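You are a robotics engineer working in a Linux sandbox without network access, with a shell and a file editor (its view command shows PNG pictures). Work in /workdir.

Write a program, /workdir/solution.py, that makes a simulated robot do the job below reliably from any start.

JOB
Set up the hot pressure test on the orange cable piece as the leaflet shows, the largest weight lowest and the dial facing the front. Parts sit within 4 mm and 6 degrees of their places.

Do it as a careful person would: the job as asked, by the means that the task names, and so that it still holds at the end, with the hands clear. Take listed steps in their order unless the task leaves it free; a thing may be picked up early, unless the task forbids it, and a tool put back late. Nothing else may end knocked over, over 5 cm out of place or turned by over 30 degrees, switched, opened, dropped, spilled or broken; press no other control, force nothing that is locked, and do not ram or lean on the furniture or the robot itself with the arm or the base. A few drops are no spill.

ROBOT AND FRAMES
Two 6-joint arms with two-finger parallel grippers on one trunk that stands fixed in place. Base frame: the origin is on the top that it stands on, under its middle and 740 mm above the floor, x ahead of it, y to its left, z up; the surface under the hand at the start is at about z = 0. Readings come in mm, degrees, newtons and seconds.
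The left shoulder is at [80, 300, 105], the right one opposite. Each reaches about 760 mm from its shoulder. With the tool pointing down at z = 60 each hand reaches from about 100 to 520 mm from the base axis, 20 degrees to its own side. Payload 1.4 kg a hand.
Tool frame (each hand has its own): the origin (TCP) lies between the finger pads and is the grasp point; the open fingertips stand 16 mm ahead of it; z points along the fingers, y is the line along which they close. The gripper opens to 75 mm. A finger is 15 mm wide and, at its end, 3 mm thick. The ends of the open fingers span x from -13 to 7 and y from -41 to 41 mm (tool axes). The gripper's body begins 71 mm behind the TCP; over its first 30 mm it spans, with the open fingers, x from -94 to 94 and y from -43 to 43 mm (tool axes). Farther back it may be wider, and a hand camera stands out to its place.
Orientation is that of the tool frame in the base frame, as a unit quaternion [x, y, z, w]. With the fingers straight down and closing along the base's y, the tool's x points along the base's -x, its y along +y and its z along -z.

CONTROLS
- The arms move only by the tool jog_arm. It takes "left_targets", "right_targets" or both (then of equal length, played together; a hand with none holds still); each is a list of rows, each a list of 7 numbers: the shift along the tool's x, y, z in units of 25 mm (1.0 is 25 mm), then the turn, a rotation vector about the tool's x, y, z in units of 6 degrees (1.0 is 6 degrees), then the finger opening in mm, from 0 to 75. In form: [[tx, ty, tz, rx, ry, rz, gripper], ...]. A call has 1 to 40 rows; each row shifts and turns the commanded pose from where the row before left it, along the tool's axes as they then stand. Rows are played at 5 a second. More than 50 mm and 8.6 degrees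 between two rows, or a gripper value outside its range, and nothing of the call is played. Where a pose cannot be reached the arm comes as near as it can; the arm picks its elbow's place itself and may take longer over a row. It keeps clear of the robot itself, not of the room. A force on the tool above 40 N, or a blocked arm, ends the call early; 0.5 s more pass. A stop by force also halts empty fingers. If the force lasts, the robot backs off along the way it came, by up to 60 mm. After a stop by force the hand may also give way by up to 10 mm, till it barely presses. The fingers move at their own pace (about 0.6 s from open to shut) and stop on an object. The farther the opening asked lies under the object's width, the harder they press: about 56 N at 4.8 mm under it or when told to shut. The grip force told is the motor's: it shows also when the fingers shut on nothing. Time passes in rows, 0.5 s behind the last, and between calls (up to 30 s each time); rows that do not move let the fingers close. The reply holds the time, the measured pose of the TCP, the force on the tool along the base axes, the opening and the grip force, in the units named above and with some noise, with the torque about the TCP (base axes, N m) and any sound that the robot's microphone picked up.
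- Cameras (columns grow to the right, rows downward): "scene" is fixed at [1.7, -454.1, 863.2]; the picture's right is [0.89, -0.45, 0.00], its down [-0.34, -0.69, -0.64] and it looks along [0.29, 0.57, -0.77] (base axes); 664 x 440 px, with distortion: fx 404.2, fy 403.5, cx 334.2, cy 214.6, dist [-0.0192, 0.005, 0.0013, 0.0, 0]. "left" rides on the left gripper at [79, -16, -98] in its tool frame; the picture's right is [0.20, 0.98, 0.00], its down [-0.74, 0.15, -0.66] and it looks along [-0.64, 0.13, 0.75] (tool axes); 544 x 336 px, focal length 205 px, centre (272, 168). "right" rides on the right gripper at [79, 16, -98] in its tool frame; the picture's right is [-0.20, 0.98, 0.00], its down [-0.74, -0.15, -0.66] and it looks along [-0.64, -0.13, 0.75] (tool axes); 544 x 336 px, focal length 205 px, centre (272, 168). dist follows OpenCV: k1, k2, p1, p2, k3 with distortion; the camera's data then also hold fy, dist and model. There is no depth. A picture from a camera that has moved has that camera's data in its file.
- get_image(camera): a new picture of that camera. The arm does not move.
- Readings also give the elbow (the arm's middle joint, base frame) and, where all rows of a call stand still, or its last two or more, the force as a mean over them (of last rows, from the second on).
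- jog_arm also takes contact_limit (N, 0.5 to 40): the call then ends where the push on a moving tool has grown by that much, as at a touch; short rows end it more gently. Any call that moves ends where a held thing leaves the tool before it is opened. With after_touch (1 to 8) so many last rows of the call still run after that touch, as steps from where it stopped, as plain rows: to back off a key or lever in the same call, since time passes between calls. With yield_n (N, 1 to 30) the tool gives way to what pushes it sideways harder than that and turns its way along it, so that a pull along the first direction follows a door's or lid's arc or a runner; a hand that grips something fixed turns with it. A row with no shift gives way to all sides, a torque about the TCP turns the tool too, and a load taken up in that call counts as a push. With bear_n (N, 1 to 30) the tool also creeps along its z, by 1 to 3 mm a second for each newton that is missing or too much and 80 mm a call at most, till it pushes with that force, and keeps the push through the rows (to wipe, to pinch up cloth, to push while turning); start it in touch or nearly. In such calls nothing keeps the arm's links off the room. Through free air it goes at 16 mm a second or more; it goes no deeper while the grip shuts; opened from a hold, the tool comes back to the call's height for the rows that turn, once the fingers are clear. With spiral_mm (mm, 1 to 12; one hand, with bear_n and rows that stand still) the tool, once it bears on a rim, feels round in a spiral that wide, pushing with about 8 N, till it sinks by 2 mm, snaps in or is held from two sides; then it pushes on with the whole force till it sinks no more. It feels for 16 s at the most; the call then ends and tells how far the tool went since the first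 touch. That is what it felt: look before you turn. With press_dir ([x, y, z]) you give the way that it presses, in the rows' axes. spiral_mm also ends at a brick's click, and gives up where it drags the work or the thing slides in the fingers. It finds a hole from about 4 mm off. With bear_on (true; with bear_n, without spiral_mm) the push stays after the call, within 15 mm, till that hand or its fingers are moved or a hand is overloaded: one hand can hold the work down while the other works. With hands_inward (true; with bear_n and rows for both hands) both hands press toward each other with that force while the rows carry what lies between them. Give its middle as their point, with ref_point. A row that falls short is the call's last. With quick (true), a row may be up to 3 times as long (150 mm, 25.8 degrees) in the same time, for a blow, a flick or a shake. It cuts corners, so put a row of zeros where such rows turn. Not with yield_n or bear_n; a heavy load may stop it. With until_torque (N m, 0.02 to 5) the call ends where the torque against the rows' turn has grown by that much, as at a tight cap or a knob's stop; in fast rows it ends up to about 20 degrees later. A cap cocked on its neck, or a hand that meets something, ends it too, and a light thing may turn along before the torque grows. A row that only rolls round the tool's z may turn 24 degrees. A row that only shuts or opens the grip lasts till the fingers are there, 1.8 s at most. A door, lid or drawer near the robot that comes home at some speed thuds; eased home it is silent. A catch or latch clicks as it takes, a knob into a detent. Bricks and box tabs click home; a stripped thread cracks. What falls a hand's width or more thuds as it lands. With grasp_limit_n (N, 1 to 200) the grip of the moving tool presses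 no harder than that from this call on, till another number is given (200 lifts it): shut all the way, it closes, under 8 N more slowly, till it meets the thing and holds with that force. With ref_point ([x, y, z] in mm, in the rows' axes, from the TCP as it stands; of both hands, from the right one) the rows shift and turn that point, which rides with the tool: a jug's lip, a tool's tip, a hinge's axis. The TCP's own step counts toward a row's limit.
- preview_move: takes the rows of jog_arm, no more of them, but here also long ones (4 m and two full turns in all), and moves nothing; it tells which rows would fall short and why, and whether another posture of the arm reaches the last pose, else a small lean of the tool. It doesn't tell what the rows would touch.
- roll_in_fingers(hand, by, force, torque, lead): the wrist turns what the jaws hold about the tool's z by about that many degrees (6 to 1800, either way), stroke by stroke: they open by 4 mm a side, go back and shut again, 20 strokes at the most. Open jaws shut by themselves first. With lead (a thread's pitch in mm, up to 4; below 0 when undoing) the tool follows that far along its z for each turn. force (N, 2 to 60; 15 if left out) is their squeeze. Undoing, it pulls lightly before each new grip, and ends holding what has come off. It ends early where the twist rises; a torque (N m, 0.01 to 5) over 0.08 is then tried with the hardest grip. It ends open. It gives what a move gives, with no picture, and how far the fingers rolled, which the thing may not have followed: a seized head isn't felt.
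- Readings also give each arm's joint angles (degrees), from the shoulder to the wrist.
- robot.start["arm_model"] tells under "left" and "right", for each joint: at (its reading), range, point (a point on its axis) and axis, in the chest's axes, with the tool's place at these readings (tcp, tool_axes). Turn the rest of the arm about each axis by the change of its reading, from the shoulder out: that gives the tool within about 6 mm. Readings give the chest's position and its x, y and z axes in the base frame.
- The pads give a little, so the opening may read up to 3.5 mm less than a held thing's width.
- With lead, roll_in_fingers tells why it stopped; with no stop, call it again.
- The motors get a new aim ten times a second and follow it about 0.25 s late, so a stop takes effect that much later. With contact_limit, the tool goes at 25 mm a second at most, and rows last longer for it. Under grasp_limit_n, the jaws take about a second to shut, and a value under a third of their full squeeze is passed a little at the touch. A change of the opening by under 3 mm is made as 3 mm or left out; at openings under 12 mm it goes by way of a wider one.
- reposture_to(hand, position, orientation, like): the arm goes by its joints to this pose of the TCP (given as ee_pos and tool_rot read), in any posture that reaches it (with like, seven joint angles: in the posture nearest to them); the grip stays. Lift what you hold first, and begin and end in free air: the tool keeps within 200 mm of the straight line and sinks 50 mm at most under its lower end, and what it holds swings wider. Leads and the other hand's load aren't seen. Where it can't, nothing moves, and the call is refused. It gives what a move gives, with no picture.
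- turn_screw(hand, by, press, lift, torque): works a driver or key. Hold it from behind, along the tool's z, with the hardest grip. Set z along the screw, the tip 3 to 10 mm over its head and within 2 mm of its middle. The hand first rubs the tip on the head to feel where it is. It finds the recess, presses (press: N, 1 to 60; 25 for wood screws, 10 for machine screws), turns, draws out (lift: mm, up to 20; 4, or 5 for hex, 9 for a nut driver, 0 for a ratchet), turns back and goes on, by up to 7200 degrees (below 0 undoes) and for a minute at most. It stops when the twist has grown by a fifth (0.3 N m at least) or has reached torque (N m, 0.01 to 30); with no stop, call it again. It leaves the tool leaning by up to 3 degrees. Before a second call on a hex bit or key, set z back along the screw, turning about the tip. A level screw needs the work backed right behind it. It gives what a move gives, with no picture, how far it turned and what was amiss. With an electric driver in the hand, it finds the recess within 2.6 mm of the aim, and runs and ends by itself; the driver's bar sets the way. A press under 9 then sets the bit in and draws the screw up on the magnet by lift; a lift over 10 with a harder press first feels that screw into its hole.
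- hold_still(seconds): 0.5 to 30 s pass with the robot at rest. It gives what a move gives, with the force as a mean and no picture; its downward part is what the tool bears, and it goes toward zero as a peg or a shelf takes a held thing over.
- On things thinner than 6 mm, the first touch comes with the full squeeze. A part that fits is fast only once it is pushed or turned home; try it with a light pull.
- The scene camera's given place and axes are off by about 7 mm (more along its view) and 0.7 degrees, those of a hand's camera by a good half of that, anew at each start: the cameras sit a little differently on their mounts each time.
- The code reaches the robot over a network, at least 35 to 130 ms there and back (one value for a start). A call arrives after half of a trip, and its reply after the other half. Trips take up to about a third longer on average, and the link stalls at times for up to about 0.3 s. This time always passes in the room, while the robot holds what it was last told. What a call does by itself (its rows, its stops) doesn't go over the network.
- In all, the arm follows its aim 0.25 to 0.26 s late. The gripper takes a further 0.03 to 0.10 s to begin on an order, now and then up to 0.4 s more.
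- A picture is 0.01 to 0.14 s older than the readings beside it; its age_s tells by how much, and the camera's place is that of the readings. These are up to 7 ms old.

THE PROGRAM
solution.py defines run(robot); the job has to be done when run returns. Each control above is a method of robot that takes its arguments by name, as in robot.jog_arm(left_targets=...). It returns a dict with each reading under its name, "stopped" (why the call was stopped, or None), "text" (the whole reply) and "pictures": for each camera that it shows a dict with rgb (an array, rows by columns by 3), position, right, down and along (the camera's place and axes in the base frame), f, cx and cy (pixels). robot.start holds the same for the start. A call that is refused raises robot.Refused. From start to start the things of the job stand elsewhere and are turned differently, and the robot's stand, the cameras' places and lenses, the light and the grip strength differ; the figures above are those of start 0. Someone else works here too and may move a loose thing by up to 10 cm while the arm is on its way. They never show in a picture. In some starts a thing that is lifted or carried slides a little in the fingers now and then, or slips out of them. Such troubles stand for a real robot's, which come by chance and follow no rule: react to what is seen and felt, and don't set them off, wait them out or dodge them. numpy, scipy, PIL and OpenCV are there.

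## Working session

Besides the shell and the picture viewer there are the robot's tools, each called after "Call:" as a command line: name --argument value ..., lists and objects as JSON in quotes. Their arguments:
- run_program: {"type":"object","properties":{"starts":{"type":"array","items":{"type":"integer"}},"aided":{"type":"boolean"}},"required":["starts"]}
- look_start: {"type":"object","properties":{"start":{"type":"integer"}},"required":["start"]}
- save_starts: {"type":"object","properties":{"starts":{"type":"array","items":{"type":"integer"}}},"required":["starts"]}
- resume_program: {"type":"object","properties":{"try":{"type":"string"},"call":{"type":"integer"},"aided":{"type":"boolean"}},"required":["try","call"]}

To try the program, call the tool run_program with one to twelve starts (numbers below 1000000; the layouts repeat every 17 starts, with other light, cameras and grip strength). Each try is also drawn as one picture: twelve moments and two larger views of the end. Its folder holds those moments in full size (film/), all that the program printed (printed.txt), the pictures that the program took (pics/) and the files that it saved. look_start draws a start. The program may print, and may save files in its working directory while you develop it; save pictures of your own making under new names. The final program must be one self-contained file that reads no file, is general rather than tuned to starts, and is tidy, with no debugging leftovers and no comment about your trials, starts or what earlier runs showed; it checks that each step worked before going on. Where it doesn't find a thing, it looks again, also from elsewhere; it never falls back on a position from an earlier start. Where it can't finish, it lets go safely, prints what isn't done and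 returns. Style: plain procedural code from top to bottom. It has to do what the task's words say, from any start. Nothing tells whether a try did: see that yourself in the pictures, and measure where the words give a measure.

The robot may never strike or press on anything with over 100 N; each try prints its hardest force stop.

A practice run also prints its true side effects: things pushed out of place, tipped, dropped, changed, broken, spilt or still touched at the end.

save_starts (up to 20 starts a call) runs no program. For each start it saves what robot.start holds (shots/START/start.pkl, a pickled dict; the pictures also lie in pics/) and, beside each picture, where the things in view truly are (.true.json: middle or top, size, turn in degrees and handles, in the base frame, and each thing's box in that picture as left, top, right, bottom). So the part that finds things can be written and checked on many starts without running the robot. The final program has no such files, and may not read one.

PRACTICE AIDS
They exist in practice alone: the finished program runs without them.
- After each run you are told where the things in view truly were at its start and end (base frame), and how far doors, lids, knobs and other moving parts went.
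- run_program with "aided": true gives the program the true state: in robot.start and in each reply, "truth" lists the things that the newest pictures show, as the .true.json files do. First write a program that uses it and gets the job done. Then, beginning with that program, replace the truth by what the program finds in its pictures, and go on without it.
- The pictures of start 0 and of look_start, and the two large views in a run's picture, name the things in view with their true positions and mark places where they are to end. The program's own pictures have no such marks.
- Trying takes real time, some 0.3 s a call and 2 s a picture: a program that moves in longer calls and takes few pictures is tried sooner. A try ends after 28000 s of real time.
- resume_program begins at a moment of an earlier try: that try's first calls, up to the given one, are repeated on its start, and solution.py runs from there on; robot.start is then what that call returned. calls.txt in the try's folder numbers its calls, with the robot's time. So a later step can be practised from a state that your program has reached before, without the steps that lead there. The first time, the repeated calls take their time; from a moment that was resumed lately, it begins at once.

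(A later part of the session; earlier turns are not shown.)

```bash
cd /workdir && cat src/a_geom.py
```

```text
"""Set up the hot pressure test rig: rods, cable, yoke, three weights, bridge and dial gauge.

The wrist cameras fit the outlines of the parts. One Kalman filter holds the places of all things
together with the errors of both arms and cameras. Units are mm and degrees; poses are 4 x 4 matrices,
and most functions also take stacks of them.
"""
from functools import cache

import cv2
import numpy as np
from scipy.ndimage import distance_transform_edt
from scipy.spatial import ConvexHull
from scipy.spatial.transform import Rotation


# ---------------------------------------------------------------- poses

def unit(v):
    return v / (np.linalg.norm(v, axis=-1, keepdims=True) + 1e-12)


def frame(position, rotation=np.eye(3)):
    position = np.asarray(position, float)
    pose = np.zeros(np.broadcast_shapes(position.shape[:-1], rotation.shape[:-2]) + (4, 4))
    pose[..., :3, :3], pose[..., :3, 3], pose[..., 3, 3] = rotation, position, 1
    return pose


def shift(x=0, y=0, z=0):
    return frame(np.stack(np.broadcast_arrays(x, y, z), -1))


def turn(axis, degrees):
    angle = np.radians(degrees)
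    i, j = {'x': (1, 2), 'y': (2, 0), 'z': (0, 1)}[axis]
    pose = np.tile(np.eye(4), np.shape(angle) + (1, 1))
    pose[..., i, i] = pose[..., j, j] = np.cos(angle)
    pose[..., j, i], pose[..., i, j] = np.sin(angle), -np.sin(angle)
    return pose


def inverse(pose):
    back = np.swapaxes(pose[..., :3, :3], -1, -2)
    return frame(-(back @ pose[..., :3, 3:])[..., 0], back)


def carry(pose, points):
    return np.asarray(points) @ np.swapaxes(pose[..., :3, :3], -1, -2) + pose[..., None, :3, 3]


def moved(pose, step):
    """The pose shifted by step[:3] and turned by step[3:] about its own origin, in its parent's axes."""
    step = np.asarray(step, float)
    spin = Rotation.from_rotvec(np.radians(step[..., 3:]).reshape(-1, 3)).as_matrix()
    return frame(pose[..., :3, 3] + step[..., :3], spin.reshape(step.shape[:-1] + (3, 3)) @ pose[..., :3, :3])


def step_between(start, end):
    spin = end[..., :3, :3] @ np.swapaxes(start[..., :3, :3], -1, -2)
    angles = np.degrees(Rotation.from_matrix(spin.reshape(-1, 3, 3)).as_rotvec())
    return np.concatenate([end[..., :3, 3] - start[..., :3, 3], angles.reshape(spin.shape[:-1])], -1)


def nudge(step):
    return moved(np.eye(4), step)


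def straight(start, end, pace=12, spin=4):
    """Poses on the straight way from start (left out) to end."""
    step = step_between(start, end)
    count = int(max(np.linalg.norm(step[:3]) / pace, np.linalg.norm(step[3:]) / spin)) + 1
    return moved(start, np.outer(np.arange(1, count + 1) / count, step))


# ---------------------------------------------------------------- shapes

TABLE, BLUE, RED, ORANGE, BRASS, WOOD, STEEL, PALE, DARK, MIRROR, ROBOT = range(11)
BOX_EDGES = [(0, 1), (2, 3), (4, 5), (6, 7), (0, 2), (1, 3), (4, 6), (5, 7), (0, 4), (1, 5), (2, 6), (3, 7)]


def hull(corners, colour, edges=()):
    corners = np.array(corners, float)
    return dict(planes=np.unique(ConvexHull(corners).equations.round(6), axis=0), corners=corners, colour=colour,
                lines=[corners[list(edge)] for edge in edges])


def box(xs, ys, zs, colour):
    return hull([[x, y, z] for x in xs for y in ys for z in zs], colour, BOX_EDGES)


def cylinder(start, end, radius, colour, bore=0, rims=(0, 1)):
    start, end = np.array(start, float), np.array(end, float)
    w = unit(end - start)
    u = unit(np.cross(w, [0.36, 0.48, 0.8]))
    axes = np.array([u, np.cross(w, u), w])
    angles = np.arange(12) * np.pi / 6
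    ring = radius * np.c_[np.cos(angles), np.sin(angles)] @ axes[:2]
    return dict(start=start, length=np.linalg.norm(end - start), axes=axes, radius=radius, bore=bore, rims=rims,
                colour=colour, corners=np.vstack([start + ring, end + ring]))


def post(x, low, high, radius, colour, bore=0, rims=(0, 1)):
    return cylinder([x, 0, low], [x, 0, high], radius, colour, bore, rims)


def vee_half(side):
    section = ((0, 12), (16, 12), (16, 43), (13, 43), (0, 30))
    edges = [(2, 3), (4, 5), (6, 7), (2, 4), (3, 5), (6, 8), (7, 9)]
    return hull([[side * x, y, z] for x, z in section for y in (-28, 28)], STEEL, edges)


ROD = [post(0, 0, 137, 6, STEEL), post(0, 137, 153, 4, STEEL, rims=(1,))]
SHAPES = {
    'base': [box((-85, 85), (-50, 50), (3, 12), BLUE), vee_half(-1), vee_half(1),
             post(-55, 12, 41.3, 12.8, BLUE, 6.6), post(55, 12, 41.3, 12.8, BLUE, 6.6)],
    'holder': [box((-90, 90), (-35, 35), (0, 48), WOOD)],
    'rest': [box((-115, 115), (-40, 40), (0, 12), WOOD)],
    'bridge': [box((-70, 70), (-12, 12), (0, 12), RED), post(0, 12, 22, 8.5, BRASS, 5),
               post(-55, 11.9, 12.1, 5.2, MIRROR, rims=(1,)), post(55, 11.9, 12.1, 5.2, MIRROR, rims=(1,))],
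    'cable': [cylinder([-50, 0, 0], [50, 0, 0], 11, ORANGE), cylinder([-50.1, 0, 0], [50.1, 0, 0], 9.5, STEEL)],
    'yoke': [post(-55, 4.3, 33.7, 10.9, BRASS, 7), post(55, 4.3, 33.7, 10.9, BRASS, 7),
             box((-45.6, 45.6), (-11.4, 11.4), (12, 24), STEEL), post(0, 24, 74.3, 4.9, STEEL),
             box((-14, 14), (-0.5, 0.5), (0, 12), DARK)],
    'large weight': [post(0, 0, 12, 26, BRASS, 5.8)],
    'medium weight': [post(0, 0, 9.5, 21, BRASS, 5.8)],
    'small weight': [post(0, 0, 8, 16, BRASS, 5.8)],
    'gauge': [cylinder([0, -10, 21], [0, -5, 21], 26.5, DARK), cylinder([0, -10.1, 21], [0, -9, 21], 24, PALE),
              cylinder([0, -5, 21], [0, 9.9, 21], 25.4, MIRROR, rims=()),
              cylinder([0, 9.8, 21], [0, 10, 21], 25.5, PALE, rims=(1,)),
              post(0, -14, -4, 7, STEEL), post(0, -37, -14, 4, STEEL), post(0, -54, -37, 1.75, STEEL),
              post(0, 46, 54, 3.5, STEEL)],
    'outer rod': ROD,
    'inner rod': ROD,
}
NAMES = list(SHAPES)
FIXTURES = ('base', 'holder', 'rest')
RODS = ('outer rod', 'inner rod')
WEIGHTS = ('large weight', 'medium weight', 'small weight')

# One finger in sections along the tool's z: z, far x, near x and thickness.
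FINGER = np.array([[16.5, -7, 6.5, 2.5], [-10.7, -20, 6.5, 7.2], [-47, -56, 6.5, 22.5], [-66, -94, 6.5, 26]])
HAND_BODY = [box((-90, 10), (-62, 62), (-96, -62), ROBOT), post(-44, -190, -96, 32, ROBOT)]
FRAMEWORK = [post(-20, 0, 900, 30, ROBOT), box((-75, 35), (-55, 55), (0, 6), ROBOT)] + [
    cylinder([60, y, 0], [60, y, top], radius, ROBOT) for y in (-300, 300) for radius, top in ((56, 45), (42, 150))]


def hand_shape(gap):
    return HAND_BODY + [
        hull([[x, side * (gap / 2 + y), z] for z, far, near, thick in FINGER[k:k + 2]
              for x in (far, near) for y in (0, thick)], ROBOT) for side in (-1, 1) for k in range(3)]


def distance(solid, points):
    """Roughly how far the points lie outside the solid; below 0 inside."""
    if 'planes' in solid:
        return (points @ solid['planes'][:, :3].T + solid['planes'][:, 3]).max(-1)
    local = (points - solid['start']) @ solid['axes'].T
    return np.maximum(np.hypot(local[..., 0], local[..., 1]) - solid['radius'],
                      np.abs(local[..., 2] - solid['length'] / 2) - solid['length'] / 2)


def entry(solid, eye, rays, grow):
    """The t at which eye + t * ray enters the solid, or infinity."""
    with np.errstate(all='ignore'):
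        if 'planes' in solid:
            planes = solid['planes']
            slope = rays @ planes[:, :3].T
            t = (grow - planes[:, :3] @ eye - planes[:, 3]) / slope
            near, far = np.where(slope < 0, t, -np.inf).max(1), np.where(slope >= 0, t, np.inf).min(1)
        else:
            e, d = solid['axes'] @ (eye - solid['start']), rays @ solid['axes'].T
            a, b = d[:, 0] ** 2 + d[:, 1] ** 2, d[:, :2] @ e[:2]
            root = np.sqrt(b * b - a * (e[:2] @ e[:2] - (solid['radius'] + grow) ** 2))
            foot, top = (-grow - e[2]) / d[:, 2], (solid['length'] + grow - e[2]) / d[:, 2]
            near = np.maximum((-b - root) / a, np.minimum(foot, top))
            far = np.minimum((root - b) / a, np.maximum(foot, top))
        return np.where((near < far) & (near > 0), near, np.inf)


def outline(shape, eye, spacing):
    """Points on the edges, rims and flanks of a shape as seen from eye, their directions and their solids."""
    points, directions, ends = [], [], []
    for solid in shape:
        lines = list(solid.get('lines', ()))
        if solid.get('rims'):
            u, v, w = solid['axes']
            for radius in filter(None, (solid['radius'], solid['bore'])):
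                angles = np.linspace(0, 2 * np.pi, max(int(6.3 * radius / spacing), 10), endpoint=False)[:, None]
                for rim in solid['rims']:
                    points.append(solid['start'] + rim * solid['length'] * w
                                  + radius * (np.cos(angles) * u + np.sin(angles) * v))
                    directions.append(np.cos(angles) * v - np.sin(angles) * u)
            x, y, _ = solid['axes'] @ (eye - solid['start'])
            for side in (-1, 1):
                angle = np.arctan2(y, x) + side * np.arccos(min(solid['radius'] / (np.hypot(x, y) + 1e-9), 1))
                foot = solid['start'] + solid['radius'] * (np.cos(angle) * u + np.sin(angle) * v)
                lines.append((foot, foot + solid['length'] * w))
        for a, b in lines:
            count = int(np.linalg.norm(b - a) / spacing + 0.5)
            points.append(a + np.outer((np.arange(count) + 0.5) / max(count, 1), b - a))
            directions.append(np.tile(unit(b - a), (count, 1)))
        ends.append(sum(map(len, points)))
    return np.vstack(points), np.vstack(directions), np.searchsorted(ends, np.arange(ends[-1]), 'right')


def corners(shape):
    return np.vstack([solid['corners'] for solid in shape])


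# ---------------------------------------------------------------- the arms

SIDE = {'left': 1, 'right': -1}
LOWEST = np.array([-148, -88, 2, -88, -88, -118.])
HIGHEST = np.array([148, 118, 175, 88, 88, 118.])
FLANGE = turn('y', 90) @ shift(44, 0, 166.3)
DOWN = turn('y', 180)


def arm_foot(hand):
    return shift(60, 300 * SIDE[hand])


def links(q):
    """Frames of shoulder, elbow, wrist, hand and tool over the arm's foot, for joint angles q."""
    shoulder = turn('z', q[..., 0]) @ shift(20, 0, 105) @ turn('y', q[..., 1])
    elbow = shoulder @ shift(z=264) @ turn('y', q[..., 2] - 90)
    wrist = elbow @ shift(245, 0, 60) @ turn('y', q[..., 3])
    hand = wrist @ shift(74) @ turn('z', q[..., 4])
    return shoulder, elbow, wrist, hand, hand @ turn('x', q[..., 5]) @ FLANGE


def joint_angles(tool):
    """Joint angles for a tool pose over the arm's foot; NaN where it is out of reach."""
    hand = tool @ inverse(FLANGE)
    x, y, z = np.moveaxis(hand[..., :3, 3], -1, 0)
    swing = np.degrees(np.arctan2(y, x))
    local = turn('z', -swing) @ hand
    yaw = np.degrees(np.arcsin(np.clip(local[..., 1, 0], -1, 1)))
    pitch = np.arctan2(-local[..., 2, 0], local[..., 0, 0])
    roll = np.degrees(np.arctan2(-local[..., 1, 2], local[..., 1, 1]))
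    out, up = np.hypot(x, y) - 20 - 74 * np.cos(pitch), z - 105 + 74 * np.sin(pitch)
    upper, lower = 264, np.hypot(245, 60)
    with np.errstate(invalid='ignore'):
        bend = np.arccos((out ** 2 + up ** 2 - upper ** 2 - lower ** 2) / (2 * upper * lower))
    lift = np.degrees(np.arctan2(out, up) - np.arctan2(lower * np.sin(bend), upper + lower * np.cos(bend)))
    elbow = np.degrees(bend + np.arctan2(60, 245))
    return np.stack([swing, lift, elbow, np.degrees(pitch) + 90 - lift - elbow, yaw, roll], -1)


def joint_room(q):
    return np.nan_to_num(np.minimum(q - LOWEST, HIGHEST - q).min(-1), nan=-99)


def gravity_torques(q):
    frames = links(q)
    at = [f[..., :3, 3] for f in frames]
    masses = [(1.3, (at[0] + at[1]) / 2), (1.0, (at[1] + at[2]) / 2), (0.45, (at[2] + at[3]) / 2),
              (1.1, 0.72 * at[3] + 0.28 * at[4])]
    torques = np.zeros(np.shape(q))
    for k, axis in enumerate((1, 1, 1, 2)):
        moment = sum(mass * (centre - at[k]) for mass, centre in masses[k:]) * 9.81e-3
        torques[..., k + 1] = moment[..., 0] * frames[k][..., 1, axis] - moment[..., 1] * frames[k][..., 0, axis]
    return torques


# ---------------------------------------------------------------- the filter

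# Each arm's errors: foot, joint zeros, sag per N m, what wanders with the posture, and the camera's seat.
FOOT, ZERO, SAG, WANDER, SEAT = (slice(k, k + 6) for k in range(0, 30, 6))
ARM_SPREAD = np.array([7, 7, 4, .7, .7, .7] + [1.5] * 6 + [0, .15, .25, .5, .5, 0]
                      + [.7, .7, .7, .17, .17, .17] + [3, 3, 5, .3, .3, .3])
SLOT = {'left': slice(0, 30), 'right': slice(30, 60)}
SLOT.update({name: slice(60 + 6 * k, 66 + 6 * k) for k, name in enumerate(NAMES)})
MEAN = np.zeros(60 + 6 * len(NAMES))
COVARIANCE = np.diag(np.r_[ARM_SPREAD, ARM_SPREAD, np.zeros(6 * len(NAMES))] ** 2)
ARMS = {}
THINGS = {}


def true_tool(hand, q, state=MEAN):
    errors = state[..., SLOT[hand]]
    bent = q + errors[..., ZERO] + errors[..., SAG] * gravity_torques(q)
    return arm_foot(hand) @ nudge(errors[..., FOOT]) @ links(bent)[-1] @ nudge(errors[..., WANDER])


def angles_for(hand, tool):
    """The joint readings at which the tool truly has this pose."""
    errors = MEAN[SLOT[hand]]
    q = joint_angles(inverse(arm_foot(hand) @ nudge(errors[FOOT])) @ tool @ inverse(nudge(errors[WANDER])))
    q = q - errors[ZERO]
    return q - errors[SAG] * gravity_torques(q - errors[SAG] * gravity_torques(q))


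def pose_of(name, state=MEAN):
    """Where a hand or a thing is. Each thing is kept relative to what bears it."""
    if name is None:
        return np.eye(4)
    if name in ARMS:
        return true_tool(name, ARMS[name]['q'], state)
    thing = THINGS[name]
    return pose_of(thing['on'], state) @ moved(thing['pose'], state[..., SLOT[name]])


def camera_seat(hand, state=MEAN):
    return ARMS[hand]['seat'] @ nudge(state[..., SLOT[hand]][..., SEAT])


def camera_of(hand, state=MEAN):
    return pose_of(hand, state) @ camera_seat(hand, state)


def put(name, on, pose, spread):
    """Start anew with a thing at this pose on its bearer, with this uncertainty."""
    THINGS.setdefault(name, {}).update(on=on, pose=pose, lost=False)
    MEAN[SLOT[name]] = COVARIANCE[SLOT[name]] = COVARIANCE[:, SLOT[name]] = 0
    loosen(name, spread)


def loosen(name, spread):
    COVARIANCE[SLOT[name], SLOT[name]] += np.diag(np.square(spread, dtype=float))


def linearised(pose_function):
    """A pose as the filter expects it, and how it changes with each entry of the state."""
    poses = pose_function(MEAN + np.vstack([np.zeros(len(MEAN)), 0.01 * np.eye(len(MEAN))]))
    return poses[0], step_between(poses[0], poses[1:]).T / 0.01


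def absorb(slopes, information, pull, floor):
    """Kalman update by a measured pose, trusted no further than the spread floor."""
    cap = np.linalg.inv(np.eye(6) + information @ floor)
    information, pull = cap @ information, cap @ pull
    cross = COVARIANCE @ slopes.T
    gain = cross @ np.linalg.inv(np.eye(6) + information @ slopes @ cross)
    MEAN[:] += gain @ pull
    COVARIANCE[:] -= gain @ information @ cross.T
    COVARIANCE[:] = (COVARIANCE + COVARIANCE.T) / 2


def note_tool(hand, tool):
    """Note an arm's reading. What was learnt in one posture fades with the way gone since."""
    arm = ARMS[hand]
    q = joint_angles(inverse(arm_foot(hand)) @ tool)
    keep = np.exp(-np.linalg.norm(q - arm.get('q', q)) / 90)
    index = np.arange(len(MEAN))[SLOT[hand]][WANDER]
    MEAN[index] *= keep
    COVARIANCE[index] *= keep
    COVARIANCE[:, index] *= keep
    COVARIANCE[index, index] += (1 - keep ** 2) * ARM_SPREAD[WANDER] ** 2
    arm.update(q=q, reading=tool)


def take_readings(reply):
    for hand, arm in ARMS.items():
        note_tool(hand, frame(reply[hand + '_ee_pos'], Rotation.from_quat(reply[hand + '_tool_rot']).as_matrix()))
        arm.update(gap=reply[hand + '_finger_gap'], force=np.array(reply[hand + '_wrist_force']))


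def camera_reading(picture):
    axes = np.array([picture['right'], picture['down'], picture['along']]).T
    return frame(picture['position'], Rotation.from_matrix(axes).as_matrix())


def set_up(start):
    ARMS.update(left={}, right={})
    take_readings(start)
    for hand, arm in ARMS.items():
        picture = start['pictures'][hand]
        arm.update(seat=inverse(arm['reading']) @ camera_reading(picture), command=arm['reading'],
                   opening=75, lens=(picture['f'], picture['cx'] - 0.5, picture['cy'] - 0.5))


def arm_shape(hand):
    """The links of an arm as it stands, in the base frame."""
    at = [(arm_foot(hand) @ f)[:3, 3] for f in links(ARMS[hand]['q'])[:4]] + [camera_of(hand)[:3, 3]]
    return [cylinder(a - 25 * unit(b - a), b + 25 * unit(b - a), radius, ROBOT)
            for a, b, radius in zip(at, at[1:], (50, 50, 42, 25))]
```

```bash
cd /workdir && sed -n 1,290p src/b_see.py
```

```text
# ---------------------------------------------------------------- pictures

def ramp(values, zero, one):
    return np.clip((values - zero) / (one - zero), 0, 1)


def project(hand, points):
    focal, cx, cy = ARMS[hand]['lens']
    return points[..., :2] / np.maximum(points[..., 2:], 1) * focal + [cx, cy]


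def rays_through(hand, pixels):
    focal, cx, cy = ARMS[hand]['lens']
    return np.concatenate([(pixels - [cx, cy]) / focal, np.ones(pixels.shape[:-1] + (1,))], -1)


def on_level(hand, pixels, height):
    """Where the rays through these pixels meet a level plane, and how far they go to it."""
    camera = camera_of(hand)
    rays = unit(rays_through(hand, pixels)) @ camera[:3, :3].T
    way = (height - camera[2, 3]) / np.minimum(rays[..., 2], -1e-3)
    return camera[:3, 3] + way[..., None] * rays, np.abs(way)


def develop(hand, rgb):
    """A picture with maps of how well each pixel suits each colour, white-balanced on the green top."""
    soft = cv2.GaussianBlur(rgb.astype(np.float32), (0, 0), 0.6) + 1
    pixels = np.dstack(np.meshgrid(np.arange(0, rgb.shape[1], 4), np.arange(0, rgb.shape[0], 4)))
    sample = soft[::4, ::4]
    green = (sample[..., 1] > np.maximum(1.04 * sample[..., 2], sample[..., 0])) & (sample[..., 1] > 55)
    green &= (on_level(hand, pixels, 0)[1] < 600) & (sample[..., 2] > 0.6 * sample[..., 1])
    if green.sum() > 200:
        ARMS[hand]['top colour'] = np.median(sample[green], 0)
    balanced = soft * np.float32([115, 145, 120] / ARMS[hand].get('top colour', np.array([115, 145, 120])))
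    hue, saturation, value = cv2.split(cv2.cvtColor(balanced, cv2.COLOR_RGB2HSV))
    hue = (hue + 30) % 360 - 30
    vivid = ramp(saturation, 0.22, 0.36) * ramp(saturation * value, 7, 16)

    def band(a, b, c, d):
        return vivid * np.minimum(ramp(hue, a, b), ramp(hue, d, c))

    maps = np.zeros((ROBOT + 1,) + hue.shape, np.float32)
    tint = np.log(balanced / np.float32([115, 145, 120]))
    off = np.hypot(tint[..., 0] - tint[..., 1], tint[..., 2] - tint[..., 1])
    maps[TABLE] = ramp(off, 0.2, 0.09) * ramp(value, 70, 100)
    maps[BLUE] = band(175, 195, 235, 250)
    maps[RED] = band(-25, -15, 7, 12)
    maps[ORANGE] = band(4, 9, 21, 26)
    maps[WOOD] = np.maximum(band(19, 24, 37, 43), band(19, 24, 50, 65) * ramp(value, 130, 100))
    maps[BRASS] = band(30, 36, 66, 85)
    maps[STEEL] = np.clip(1 - maps[TABLE] - np.maximum(maps[BLUE], band(-25, -15, 66, 85)), 0, 1)
    maps[PALE] = maps[STEEL] * ramp(value, 75, 110)
    maps[DARK] = ramp(value, 90, 55)
    return dict(hand=hand, soft=soft * np.float32(145 / np.median(soft[..., 1].max(1))), maps=maps)


def in_picture(picture, pixels, border=3):
    height, width = picture['soft'].shape[:2]
    return ((pixels > border) & (pixels < [width - 1 - border, height - 1 - border])).all(-1)


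def suits(picture, colour, pixels):
    _, height, width = picture['maps'].shape
    at = np.rint(pixels).astype(int)
    return picture['maps'][colour, at[..., 1].clip(0, height - 1), at[..., 0].clip(0, width - 1)]


def scenery(hand, names):
    """What the camera has before it: shape, pose in the camera, and the margin that it hides."""
    back = inverse(camera_of(hand))
    other = 'left' if hand == 'right' else 'right'
    scene = [(hand_shape(ARMS[h]['gap']), back @ pose_of(h), margin) for h, margin in ((hand, 1.5), (other, 10))]
    return scene + [(FRAMEWORK + arm_shape(other), back, 8)] + [
        (SHAPES[name], back @ pose_of(name), -0.3) for name in names]


def cast(scene, rays):
    """How far along each ray the first solid lies, and its colour."""
    nearest, colours = np.full(len(rays), np.inf), np.full(len(rays), TABLE)
    slopes = rays[:, :2] / rays[:, 2:]
    for shape, pose, grow in scene:
        eye, local = inverse(pose)[:3, 3], rays @ pose[:3, :3]
        for solid in shape:
            ends = carry(pose, solid['corners'])
            span = ends[:, :2] / np.maximum(ends[:, 2:], 1)
            if (ends[:, 2].max() < 0 or (span.min(0) > slopes.max(0) + 0.05).any()
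                    or (span.max(0) < slopes.min(0) - 0.05).any()):
                continue
            t = entry(solid, eye, local, grow)
            colours[t < nearest] = solid['colour']
            nearest = np.minimum(nearest, t)
    return nearest, colours


def covered(picture, names):
    """Mask of the pixels that the robot and these things take up."""
    hand = picture['hand']
    height, width = picture['soft'].shape[:2]
    if 'robot' not in picture:
        pixels = np.dstack(np.meshgrid(np.arange(1.5, width, 4), np.arange(1.5, height, 4)))
        hit = np.isfinite(cast(scenery(hand, []), rays_through(hand, pixels.reshape(-1, 2)))[0])
        picture['robot'] = cv2.resize(np.uint8(hit.reshape(pixels.shape[:2])), (width, height))
    mask = picture['robot'].copy()
    for shape, pose, _ in scenery(hand, names)[3:]:
        for ends in (carry(pose, solid['corners']) for solid in shape):
            if ends[:, 2].min() > 5:
                cv2.fillConvexPoly(mask, cv2.convexHull(np.rint(project(hand, ends)).astype(np.int32)), 1)
    return cv2.dilate(mask, np.ones((5, 5), np.uint8)) > 0


def contour(picture, shape, pose, scene):
    """The visible outline: points, normals in the picture, the colours due on both sides, and the solids."""
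    hand = picture['hand']
    spacing = max(np.linalg.norm(pose[:3, 3]), 100) / ARMS[hand]['lens'][0] * 2.5
    points, directions, solids = outline(shape, inverse(pose)[:3, 3], spacing)
    seen = carry(pose, points)
    pixels = project(hand, seen)
    along = project(hand, seen + 0.1 * directions @ pose[:3, :3].T) - pixels
    normals = unit(along)[:, ::-1] * [1, -1]
    keep = np.flatnonzero((seen[:, 2] > 25) & in_picture(picture, pixels) & (np.hypot(*along.T) * seen[:, 2] > 4))
    sides = np.zeros((2, 0), int)
    if len(keep):
        rays = np.vstack([rays_through(hand, pixels[keep] + side * normals[keep]) * seen[keep, 2:]
                          for side in (0, -1.5, 1.5)])
        nearest, colours = (a.reshape(3, -1) for a in cast(scene + [(shape, pose, -0.3)], rays))
        clear = (nearest[0] > 1) & ((nearest[1:] > 1) | (colours[1:] != ROBOT)).all(0)
        keep, sides = keep[clear], colours[1:, clear]
    return points[keep], normals[keep], sides, solids[keep]


def find_edges(picture, pixels, normals, sides, reach):
    """Look along each normal for the edge: its offset in pixels and how convincing it is."""
    pitch = max(0.5, reach / 10)
    offsets = np.arange(-round(reach / pitch) - 5, round(reach / pitch) + 6) * pitch
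    line = pixels[:, None] + offsets[:, None] * normals[:, None]
    profile = 0
    for aside in (-0.8, 0, 0.8):
        at = np.float32(line + aside * normals[:, None, ::-1] * [1, -1])
        profile = profile + cv2.remap(picture['soft'], at[..., 0], at[..., 1], cv2.INTER_CUBIC,
                                      borderMode=cv2.BORDER_REPLICATE) / 3
    change = profile[:, 2:] - profile[:, :-2]
    grey = change.mean(2, keepdims=True)
    strength = np.sqrt(np.sum((change - 0.65 * grey) ** 2, 2))
    before, here, after = strength[:, 3:-5], strength[:, 4:-4], strength[:, 5:-3]
    lean = suits(picture, sides[0][:, None], line) - suits(picture, sides[1][:, None], line)
    count = here.shape[1]
    split = sum(lean[:, 5 - k:5 - k + count] - lean[:, 5 + k:5 + k + count] for k in (2, 3, 4)) / 3
    plain = (sides[0] == sides[1])[:, None]
    benefit = np.where((sides == STEEL).any(0), 0.55, 0.25)[:, None]
    merit = here / (here + 4) * np.where(plain, 0.5 * (reach < 5), np.clip(benefit + split, 0.05, 1))
    merit = merit * (here >= before) * (here >= after) * in_picture(picture, line[:, 5:-5], 1)
    best = np.arange(len(pixels)), (merit * np.exp(-(offsets[5:-5] / reach) ** 2)).argmax(1)
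    fine = (before - after)[best] / np.minimum((before - 2 * here + after)[best], -1e-6)
    return offsets[5:-5][best[1]] + pitch / 2 * fine.clip(-1, 1), merit[best]


def pixel_slopes(hand, seen, normals, origin):
    """How far points move along their normals for each entry of a step about origin."""
    push = np.c_[normals, -np.sum(normals * seen[:, :2], 1) / seen[:, 2]] * ARMS[hand]['lens'][0] / seen[:, 2:]
    return np.c_[push, np.radians(np.cross(seen - origin, push))]


def fit(picture, shape, start, prior, scene, widest=20):
    """Fit a shape's pose in the camera to the picture's edges, from start with covariance prior."""
    hand, pose, reach = picture['hand'], start, None
    firmness = np.linalg.inv(prior + 1e-6 * np.eye(6))
    for attempt in range(12):
        if attempt % 3 == 0:
            points, normals, sides, solids = contour(picture, shape, pose, scene)
        if len(points) < 12:
            return dict(count=0, score=0, evidence=0, pose=pose)
        seen = carry(pose, points)
        slopes = pixel_slopes(hand, seen, normals, pose[:3, 3])
        if reach is None:
            reach = np.clip(3 * np.sqrt(np.sum(slopes @ prior * slopes, 1).max()), 3, widest)
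        offsets, merit = find_edges(picture, project(hand, seen), normals, sides, max(reach, 2))
        noise, step, gone = max(reach / 4, 0.4), np.zeros(6), step_between(start, pose)
        for _ in range(3):
            weights = merit ** 2 / (noise ** 2 + (offsets - slopes @ step) ** 2) / 2
            information, pull = slopes.T * weights @ slopes, slopes.T * weights @ offsets
            step = np.linalg.solve(information + firmness, pull - firmness @ gone)
        pose = moved(pose, step)
        if reach < 1.3:
            break
        reach *= 0.85 if np.abs(slopes @ step).max() > reach / 2 else 0.6
    telling = (sides[0] != sides[1]) & (sides != MIRROR).all(0)
    match = ramp(merit * ramp(np.abs(offsets - slopes @ step), 1.5, 0.6), 0.15, 0.45)[telling]
    shares = np.bincount(solids[telling])[solids[telling]] ** -0.5
    return dict(pose=pose, information=information, pull=pull + information @ gone, count=len(match),
                score=match @ shares / (shares.sum() + 0.1), evidence=np.sum(match - 0.45), misfit=gone @ firmness @ gone)


def calibrate_seat(picture):
    """Learn where the camera sits from the outlines of the open fingers."""
    hand = picture['hand']
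    strokes = [([6.4, 2.6, 17], [6.5, 7.4, -10.7], 6), ([6.5, 7.4, -10.7], [6.6, 22.5, -47.5], 14),
               ([-46, 0, -46], [-7.5, 0, 14], 14), ([6, -0.1, 16], [6.4, 2.6, 17], 1)]
    points, directions = [], []
    for side in (-1, 1):
        for a, b, count in strokes:
            a, b = ((np.array(p) + [0, ARMS[hand]['gap'] / 2, 0]) * [1, side, 1] for p in (a, b))
            points.append(a + np.outer((np.arange(count) + 1) / (count + 1), b - a))
            directions.append(np.tile(side * unit(b - a), (count, 1)))
    points, directions = np.vstack(points), np.vstack(directions)
    start, by_state = linearised(lambda state: inverse(camera_seat(hand, state)))
    prior, pose, grey = by_state @ COVARIANCE @ by_state.T, start, picture['soft'].mean(2)
    firmness = np.linalg.inv(prior)
    for reach in (16, 12, 8, 5, 3, 2, 2):
        seen = carry(pose, points)
        pixels = project(hand, seen)
        normals = unit(project(hand, seen + 0.1 * directions @ pose[:3, :3].T) - pixels)[:, ::-1] * [-1, 1]
        slopes = pixel_slopes(hand, seen, normals, pose[:3, 3])
        reach = min(reach, 2 + 3 * np.sqrt(np.sum(slopes @ prior * slopes, 1).max()))
        along = np.arange(-reach - 1, reach + 1.1, 0.5)
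        at = np.float32(pixels[:, None] + along[:, None] * normals[:, None])
        profile = cv2.remap(grey, at[..., 0], at[..., 1], cv2.INTER_CUBIC)
        rise = profile[:, 2:] - profile[:, :-2]
        before, here, after = rise[:, :-2], rise[:, 1:-1], rise[:, 2:]
        merit = np.maximum(here, 0) * (here >= before) * (here >= after) / (profile[:, :-4] + 20)
        best = np.arange(len(points)), merit.argmax(1)
        fine = (before - after)[best] / np.minimum((before - 2 * here + after)[best], -1e-6)
        offsets, step, gone = along[2:-2][best[1]] + fine.clip(-1, 1) / 4, np.zeros(6), step_between(start, pose)
        for _ in range(4):
            weights = ramp(merit[best], 0.05, 0.3) / ((reach / 5) ** 2 + (offsets - slopes @ step) ** 2) / 2
            information, pull = slopes.T * weights @ slopes, slopes.T * weights @ offsets
            step = np.linalg.solve(information + firmness, pull - firmness @ gone)
        pose = moved(pose, step)
    if np.mean(np.abs(offsets - slopes @ step) < 0.6) > 0.6:
        absorb(by_state, information, pull + information @ gone, np.diag([.15, .15, .4, .1, .1, .1]) ** 2)


# ---------------------------------------------------------------- finding things

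# How each thing may lie on the top, the colour to look for, and a point of it that has this colour.
UPRIGHT = np.eye(4)
LIES = {
    'base': [UPRIGHT], 'holder': [UPRIGHT], 'rest': [UPRIGHT],
    'bridge': [UPRIGHT, shift(z=12) @ turn('x', 90), shift(z=22) @ turn('x', 180)],
    'cable': [shift(z=31), shift(z=11)],
    'yoke': [UPRIGHT, turn('x', 20), shift(z=11.4) @ turn('x', 90)],
    'gauge': [shift(z=10) @ turn('x', -90), shift(z=10) @ turn('x', 90)],
}
LIES.update({name: [UPRIGHT] for name in WEIGHTS})
LIES.update({name: [shift(z=6) @ turn('x', 90)] for name in RODS})
MARKS = {BLUE: ['base'], WOOD: ['holder', 'rest'], RED: ['bridge'], ORANGE: ['cable'],
         BRASS: ['yoke', *WEIGHTS], PALE: ['gauge'], STEEL: RODS}
HOLES = dict(zip(RODS, (-60, -10)))
LABEL = np.array([[x, y, 12] for x in (-72, -62, -52, -42, -32) for y in (-43, -31)], float)
GRID = np.dstack(np.meshgrid(np.arange(-500, 1000, 10), np.arange(-1100, 1100, 10), [0], indexing='ij'))
FOOT_DISTANCE = np.hypot(GRID[..., 0] - 60, np.abs(GRID[..., 1]) - 300)
HOME = (FOOT_DISTANCE < 170) | ((np.abs(GRID[..., 0] - 170) < 320) & (np.abs(GRID[..., 1]) < 380))
WITHIN_REACH = ramp(FOOT_DISTANCE, 680, 560) * ramp(FOOT_DISTANCE, 50, 80)
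ROOM = dict(looks=np.zeros(HOME.shape), green=np.zeros(HOME.shape), leads=np.zeros(HOME.shape),
            unseen=np.ones(HOME.shape), front=0, dropped=False)


def cells_of(points):
    cells = np.clip(np.rint((points - GRID[0, 0])[..., :2] / 10), 0, np.array(HOME.shape) - 1).astype(int)
    return cells[..., 0], cells[..., 1]


def lying_spread(name):
    if name == 'yoke':
        return [40, 40, 4, 10, 10, 30]
    if name == 'cable':
        return [40, 40, 3, 1.5, 1.5, 30]
    if name in FIXTURES:
        return [40, 40, 0.3, 0.2, 0.2, 30]
    return [40, 40, 0.6, 0.8, 0.8, 30]


def filling(shape):
    """Points spread through each sizeable solid of a shape, with their colours."""
    random = np.random.default_rng(0)
    points, colours = [], []
    for solid in shape:
        ends = solid['corners']
        inside = random.uniform(ends.min(0), ends.max(0), (200, 3))
        inside = inside[distance(solid, inside) < -0.8][:int(np.ptp(ends, axis=0).max() / 4) + 5]
        points += list(inside)
        colours += [solid['colour']] * len(inside)
    return np.array(points), np.array(colours)


FILLING = {name: filling(shape) for name, shape in SHAPES.items()}


def trust_floor(name, pose):
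```

```bash
cd /workdir && sed -n 290,545p src/b_see.py
```

```text
def trust_floor(name, pose):
    """The least error of one picture's fit: larger along the view and for rough things."""
    sight, far = unit(pose[:3, 3]), np.linalg.norm(pose[:3, 3])
    floor = np.diag([(0.1 + far / 1500) ** 2] * 3 + [(0.2 + far / 1000) ** 2] * 3)
    floor[:3, :3] += np.outer(sight, sight) * (far * far / 2500 / np.ptp(corners(SHAPES[name]), axis=0).max() * 3) ** 2
    return floor * (4 if name in ('holder', 'rest', 'cable') else 1)


def expected_view(hand, name):
    return linearised(lambda state: inverse(camera_of(hand, state)) @ pose_of(name, state))


def missing():
    return [name for name in NAMES if name not in THINGS or THINGS[name]['lost']]


def present():
    gone = missing()
    return [name for name in NAMES if name not in gone and THINGS[name]['on'] not in gone]


def borne_by(bearer):
    return [name for name in THINGS if THINGS[name]['on'] == bearer]


def stray_spread(name):
    """How far a thing may have slid or been nudged on its bearer, unseen."""
    if THINGS[name]['on'] in ARMS:
        return np.array([5, 0.5, 5, 2, 10, 2])
    return np.minimum(lying_spread(name), [7, 7, 2, 6, 6, 8]) * (THINGS[name]['on'] is None)


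def strays(name, result):
    """Shifts from which to fit a thing anew. A slide along a held rod hardly shows in the score."""
    on = THINGS[name]['on']
    if on in ARMS and (name in RODS or result['score'] < 0.75):
        down = -pose_of(on)[2, :3] * [1, 0, 1]
        return np.outer([0, -9, 9, 18, 27, 36, 45][:7 if name in RODS else 4], np.r_[down, 0, 0, 0])
    return np.zeros((int(on is None and result['score'] < 0.75), 6))


def track(picture, name):
    """Fit a known thing where it is expected and learn from it. True, False, or None if it can't be told."""
    hand = picture['hand']
    start, slopes = expected_view(hand, name)
    far = np.linalg.norm(start[:3, 3])
    if far > 620:
        return None
    scene = scenery(hand, [other for other in present() if other != name])
    prior = slopes @ COVARIANCE @ slopes.T + trust_floor(name, start)
    vague = np.trace(prior[:3, :3]) > (far / 25) ** 2
    good = 0.65 if vague else 0.46 if name in ('gauge', *RODS) else 0.56
    result = fit(picture, SHAPES[name], start, prior, scene)
    own = slopes[:, SLOT[name]]
    wide = prior + own * stray_spread(name) ** 2 @ own.T
    seconds = [dict(fit(picture, SHAPES[name], moved(start, own @ step), wide, scene), step=step)
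               for step in strays(name, result) if result['count'] > 25]
    second = max(seconds, key=lambda second: second['evidence'], default=result)
    if second['score'] > good + 0.08 and second['evidence'] > max(1.1 * result['evidence'], 3) + 4:
        trace('      strayed', name, second['step'][:3], second['evidence'], result['evidence'], second['score'])  # dev
        MEAN[SLOT[name]] += second['step']
        loosen(name, stray_spread(name))
        result = second
    picture['fits'][name] = result
    if result['count'] < (45 if vague else 15):
        return None
    if result['score'] < good or result['misfit'] > 40:
        return False if result['count'] > 25 and result['score'] < good - 0.15 else None
    absorb(slopes, result['information'], result['pull'], trust_floor(name, start))
    return True


def guesses(picture, name, colour, pixels, taken):
    """The likeliest poses on the top of a thing that shows as this patch of colour."""
    hand, random = picture['hand'], np.random.default_rng(0)
    back = inverse(camera_of(hand))
    points, colours = FILLING[name]
    marked = points[np.isin(colours, (colour, MIRROR))]
    found = []
    for odd, lie in enumerate(LIES[name][:1 if name in ('bridge', 'cable') and not ROOM['dropped'] else None]):
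        poses = turn('z', random.uniform(0, 360, 1500)) @ lie
        anchors = carry(poses, random.choice(marked, 1500)[:, None])[:, 0]
        poses = frame(on_level(hand, random.choice(pixels, 1500), anchors[:, 2])[0] - anchors) @ poses
        for spread in (1, 0.4, 0):
            at = project(hand, carry(back @ poses, points))
            known = in_picture(picture, at, 0)
            index = np.rint(np.where(known[..., None], at, 0)).astype(int)
            known &= ~taken[index[..., 1], index[..., 0]]
            agree = np.maximum(suits(picture, np.where(colours == MIRROR, STEEL, colours), at), suits(picture, colour, at))
            scores = np.where(known, agree, 0.6).mean(1)
            poses = poses[np.argsort(-scores)[:40]]
            if spread:
                poses = moved(np.repeat(poses, 12, 0), random.normal(size=(480, 6)) * [5, 5, 0, 0, 0, 8] * spread)
        middles = carry(poses, points).mean(1)
        apart = np.abs(step_between(poses[0], poses)[:, 5]) + np.linalg.norm(middles - middles[0], axis=1) > 25
        if scores.max() > 0.55:
            found += [(pose, odd > 0) for pose in [poses[0], *poses[apart][:int(name not in WEIGHTS)]]]
    return found


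def try_poses(picture, name, poses):
    """Fits of a thing from these first poses, with their merit. What is partly hidden counts for less."""
    hand = picture['hand']
    scene, axes = scenery(hand, present()), np.kron(np.eye(2), camera_of(hand)[:3, :3].T)
    results = []
    for pose, odd in poses:
        start, slopes = linearised(lambda state: inverse(camera_of(hand, state)) @ pose)
        prior = slopes @ COVARIANCE @ slopes.T + axes @ np.diag(np.square(lying_spread(name))) @ axes.T
        load = [(SHAPES[n], start @ inverse(pose_of(name)) @ pose_of(n), 1) for n in borne_by(name)]
        result = fit(picture, SHAPES[name], start, prior, scene + load, 9)
        seen = carry(result['pose'], FILLING[name][0])
        shown = np.mean(in_picture(picture, project(hand, seen)) & (cast(scene, seen)[0] > 1))
        shortfall = max(0, (0.9 if name in ('gauge', 'cable', *RODS) else 0.6) - shown)
        merit = result['score'] - 3 / (result['count'] + 5) - 2 * shortfall - 0.04 * odd
        results.append(dict(result, name=name, first=pose, merit=merit))
    return results


def convincing(picture, result):
    """Whether a fit may be taken for the thing. The holder is told from the yoke's rest by its rods."""
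    name = result['name']
    if result['merit'] < (0.78 if name in ('rest', *RODS) else 0.62) or result['misfit'] > 20:
        return False
    if name == 'holder' and name not in THINGS:
        return bool(rods_in(picture, result['pose'], RODS))
    if ROOM['dropped'] and name not in FIXTURES:
        cells = cells_of(carry(camera_of(picture['hand']) @ result['pose'], FILLING[name][0]))
        return ROOM['space'][cells].min() > -15
    return True


def adopt(picture, result):
    """Enter a newly found thing, at the place of its fit."""
    name, first, hand = result['name'], result['first'], picture['hand']
    if name in THINGS and name in ('base', 'holder') and (pose_of(name)[:3, 0] @ first[:3, 0]) < 0:
        first, result['pose'] = first @ turn('z', 180), result['pose'] @ turn('z', 180)
    if name == 'holder' and 'rest' in THINGS and np.linalg.norm((pose_of('rest') - first)[:3, 3]) < 70:
        del THINGS['rest']
    put(name, None, first, lying_spread(name))
    ROOM['leads'][np.linalg.norm(GRID - first[:3, 3], axis=2) < 150] = 0
    start, slopes = expected_view(hand, name)
    absorb(slopes, result['information'], result['information'] @ step_between(start, result['pose']),
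           trust_floor(name, start))
    picture['fits'][name] = result
    picture['seen'][name] = True


def search(picture):
    """Look for the things that are not accounted for among the unexplained patches of colour."""
    hand = picture['hand']
    green = np.uint8(picture['maps'][TABLE] > 0.5)
    islands = cv2.morphologyEx(cv2.morphologyEx(green, cv2.MORPH_OPEN, np.ones((5, 5))), cv2.MORPH_CLOSE,
                               cv2.getStructuringElement(cv2.MORPH_ELLIPSE, (91, 91))) > 0
    for colour, names in MARKS.items():
        if not set(names) & set(missing()) or (colour == STEEL and not ROOM['dropped']):
            continue
        doubtful = {'rest'} if colour == WOOD and 'holder' not in THINGS else set()
        taken = covered(picture, set(present()) - doubtful)
        patches = (picture['maps'][colour] > 0.5) & ~taken & (islands | (colour not in (PALE, STEEL)))
        patches = cv2.morphologyEx(np.uint8(patches), cv2.MORPH_OPEN, np.ones((3, 3)))
        _, labels, stats, centres = cv2.connectedComponentsWithStats(patches)
        for k in np.argsort(-stats[1:, 4])[:14] + 1:
            patch = (labels == k) & ~taken
            spot, way = on_level(hand, centres[k], 10)
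            area = patch.sum() * (way / ARMS[hand]['lens'][0]) ** 2
            ring = (cv2.dilate(np.uint8(patch), np.ones((13, 13))) > 0) & ~patch & ~taken
            if (way > 560 or patch.sum() < 25 or not 120 < area < (60000 if colour in (BLUE, WOOD) else 9000)
                    or np.hypot(spot[0] - 60, abs(spot[1]) - 300) > 720 or green[ring].sum() < 0.15 * ring.sum()):
                continue
            pixels = np.argwhere(patch)[:, ::-1].astype(float)
            results = [result for name in names if name in missing()
                       for result in try_poses(picture, name, guesses(picture, name, colour, pixels, taken))]
            results.sort(key=lambda result: -result['merit'] - (result['name'] == 'holder'))
            picture['tried'] += results[:1]  # dev
            best = next((result for result in results if convincing(picture, result)), None)
            if best:
                adopt(picture, best)
                taken |= covered(picture, [best['name']])
            elif any(result['score'] > 0.6 for result in results):
                ROOM['leads'][np.linalg.norm(GRID - spot, axis=2) < 70] = 1


def rods_in(picture, holder, names):
    """The seats of these rods in the holder at this pose in the camera, if they show in its holes."""
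    scene = scenery(picture['hand'], set(present()) - {'holder', 'rest'}) + [(SHAPES['holder'], holder, -0.3)]
    options = []
    for way in (1, -1):
        seats = {name: shift(way * HOLES[name], 0, 6) for name in names}
        results = [fit(picture, ROD, holder @ seat, np.diag([5.] * 3 + [2.] * 3), scene, 6) for seat in seats.values()]
        options.append((min(result['score'] * (result['count'] > 25) for result in results), seats))
    (worse, _), (better, seats) = sorted(options, key=lambda option: option[0])
    return seats if better > 0.5 and better > worse + 0.15 else {}


def search_holder(picture):
    """Look for missing rods in the holder's holes."""
    names = [name for name in RODS if name in missing()]
    if names and picture['seen'].get('holder'):
        for name, seat in rods_in(picture, expected_view(picture['hand'], 'holder')[0], names).items():
            put(name, 'holder', seat, [1, 1, 0.5, 1.2, 1.2, 1])
            picture['seen'][name] = track(picture, name)


def read_label(picture):
    """Add up the evidence on which side of the base its yellow label is."""
    hand = picture['hand']
    scene = scenery(hand, present())
    for way in (1, -1):
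        seen = carry(inverse(camera_of(hand)) @ pose_of('base'), LABEL * [way, way, 1])
        pixels = project(hand, seen)
        clear = in_picture(picture, pixels) & (cast(scene, seen)[0] > 1)
        ROOM['front'] += way * np.sum(clear * (suits(picture, BRASS, pixels) - suits(picture, BLUE, pixels)))


def map_room(picture):
    """Where the top has not shown green, a wall or the leaflet may stand: note how far each spot is from that."""
    hand = picture['hand']
    seen = carry(inverse(camera_of(hand)), GRID)
    pixels = project(hand, seen)
    far = np.linalg.norm(seen, axis=2)
    valid = (seen[..., 2] > 30) & (far < 8 * camera_of(hand)[2, 3]) & (far < 900) & in_picture(picture, pixels)
    index = np.rint(pixels[valid]).astype(int)
    valid[valid] = ~covered(picture, list(THINGS))[index[:, 1], index[:, 0]]
    ROOM['unseen'] *= 1 - 0.8 * valid * ramp(far, 600, 450)
    ROOM['looks'] += valid
    ROOM['green'] += valid & (suits(picture, TABLE, pixels) > 0.9)
    free = (ROOM['green'] > 0.25 * ROOM['looks']) | (HOME & (ROOM['looks'] == 0)) | (FOOT_DISTANCE < 120)
    for name in THINGS:
        if THINGS[name]['on'] is None:
            local = carry(inverse(pose_of(name)), GRID + [0, 0, 8])
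            free |= np.min([distance(solid, local) for solid in SHAPES[name]], 0) < 25
    blocked = cv2.morphologyEx(np.uint8(~free), cv2.MORPH_CLOSE, np.ones((3, 3)))
    blocked = cv2.morphologyEx(blocked, cv2.MORPH_OPEN, np.ones((9, 9)))
    ROOM['space'] = 10 * (distance_transform_edt(1 - blocked) - distance_transform_edt(blocked))


def interpret(hand, rgb):
    """Learn all that a picture of this hand tells. Gives, for each thing in view, whether it was where expected."""
    picture = dict(develop(hand, rgb), seen={}, fits={}, tried=[])
    arm = ARMS[hand]
    if arm['gap'] > 70 and arm.get('calibrations', 0) < 5:
        arm['calibrations'] = arm.get('calibrations', 0) + 1
        calibrate_seat(picture)
    COVARIANCE[SLOT[hand], SLOT[hand]] += np.diag(np.r_[0.01 * ARM_SPREAD[:18], 0.3 * ARM_SPREAD[WANDER], [0] * 6] ** 2)
    seen = picture['seen']
    for name in [name for name in NAMES if name in THINGS] * 2:
        seen[name] = seen.get(name) or track(picture, name)
    for name in seen:
        if seen[name] or (seen[name] is False and THINGS[name]['on'] not in ('base', *ARMS)):
            THINGS[name]['lost'] = not any(seen[other] for other in (name, *borne_by(name)))
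    search(picture)
    search_holder(picture)
    if picture['seen'].get('base'):
        read_label(picture)
    map_room(picture)
    return picture
```

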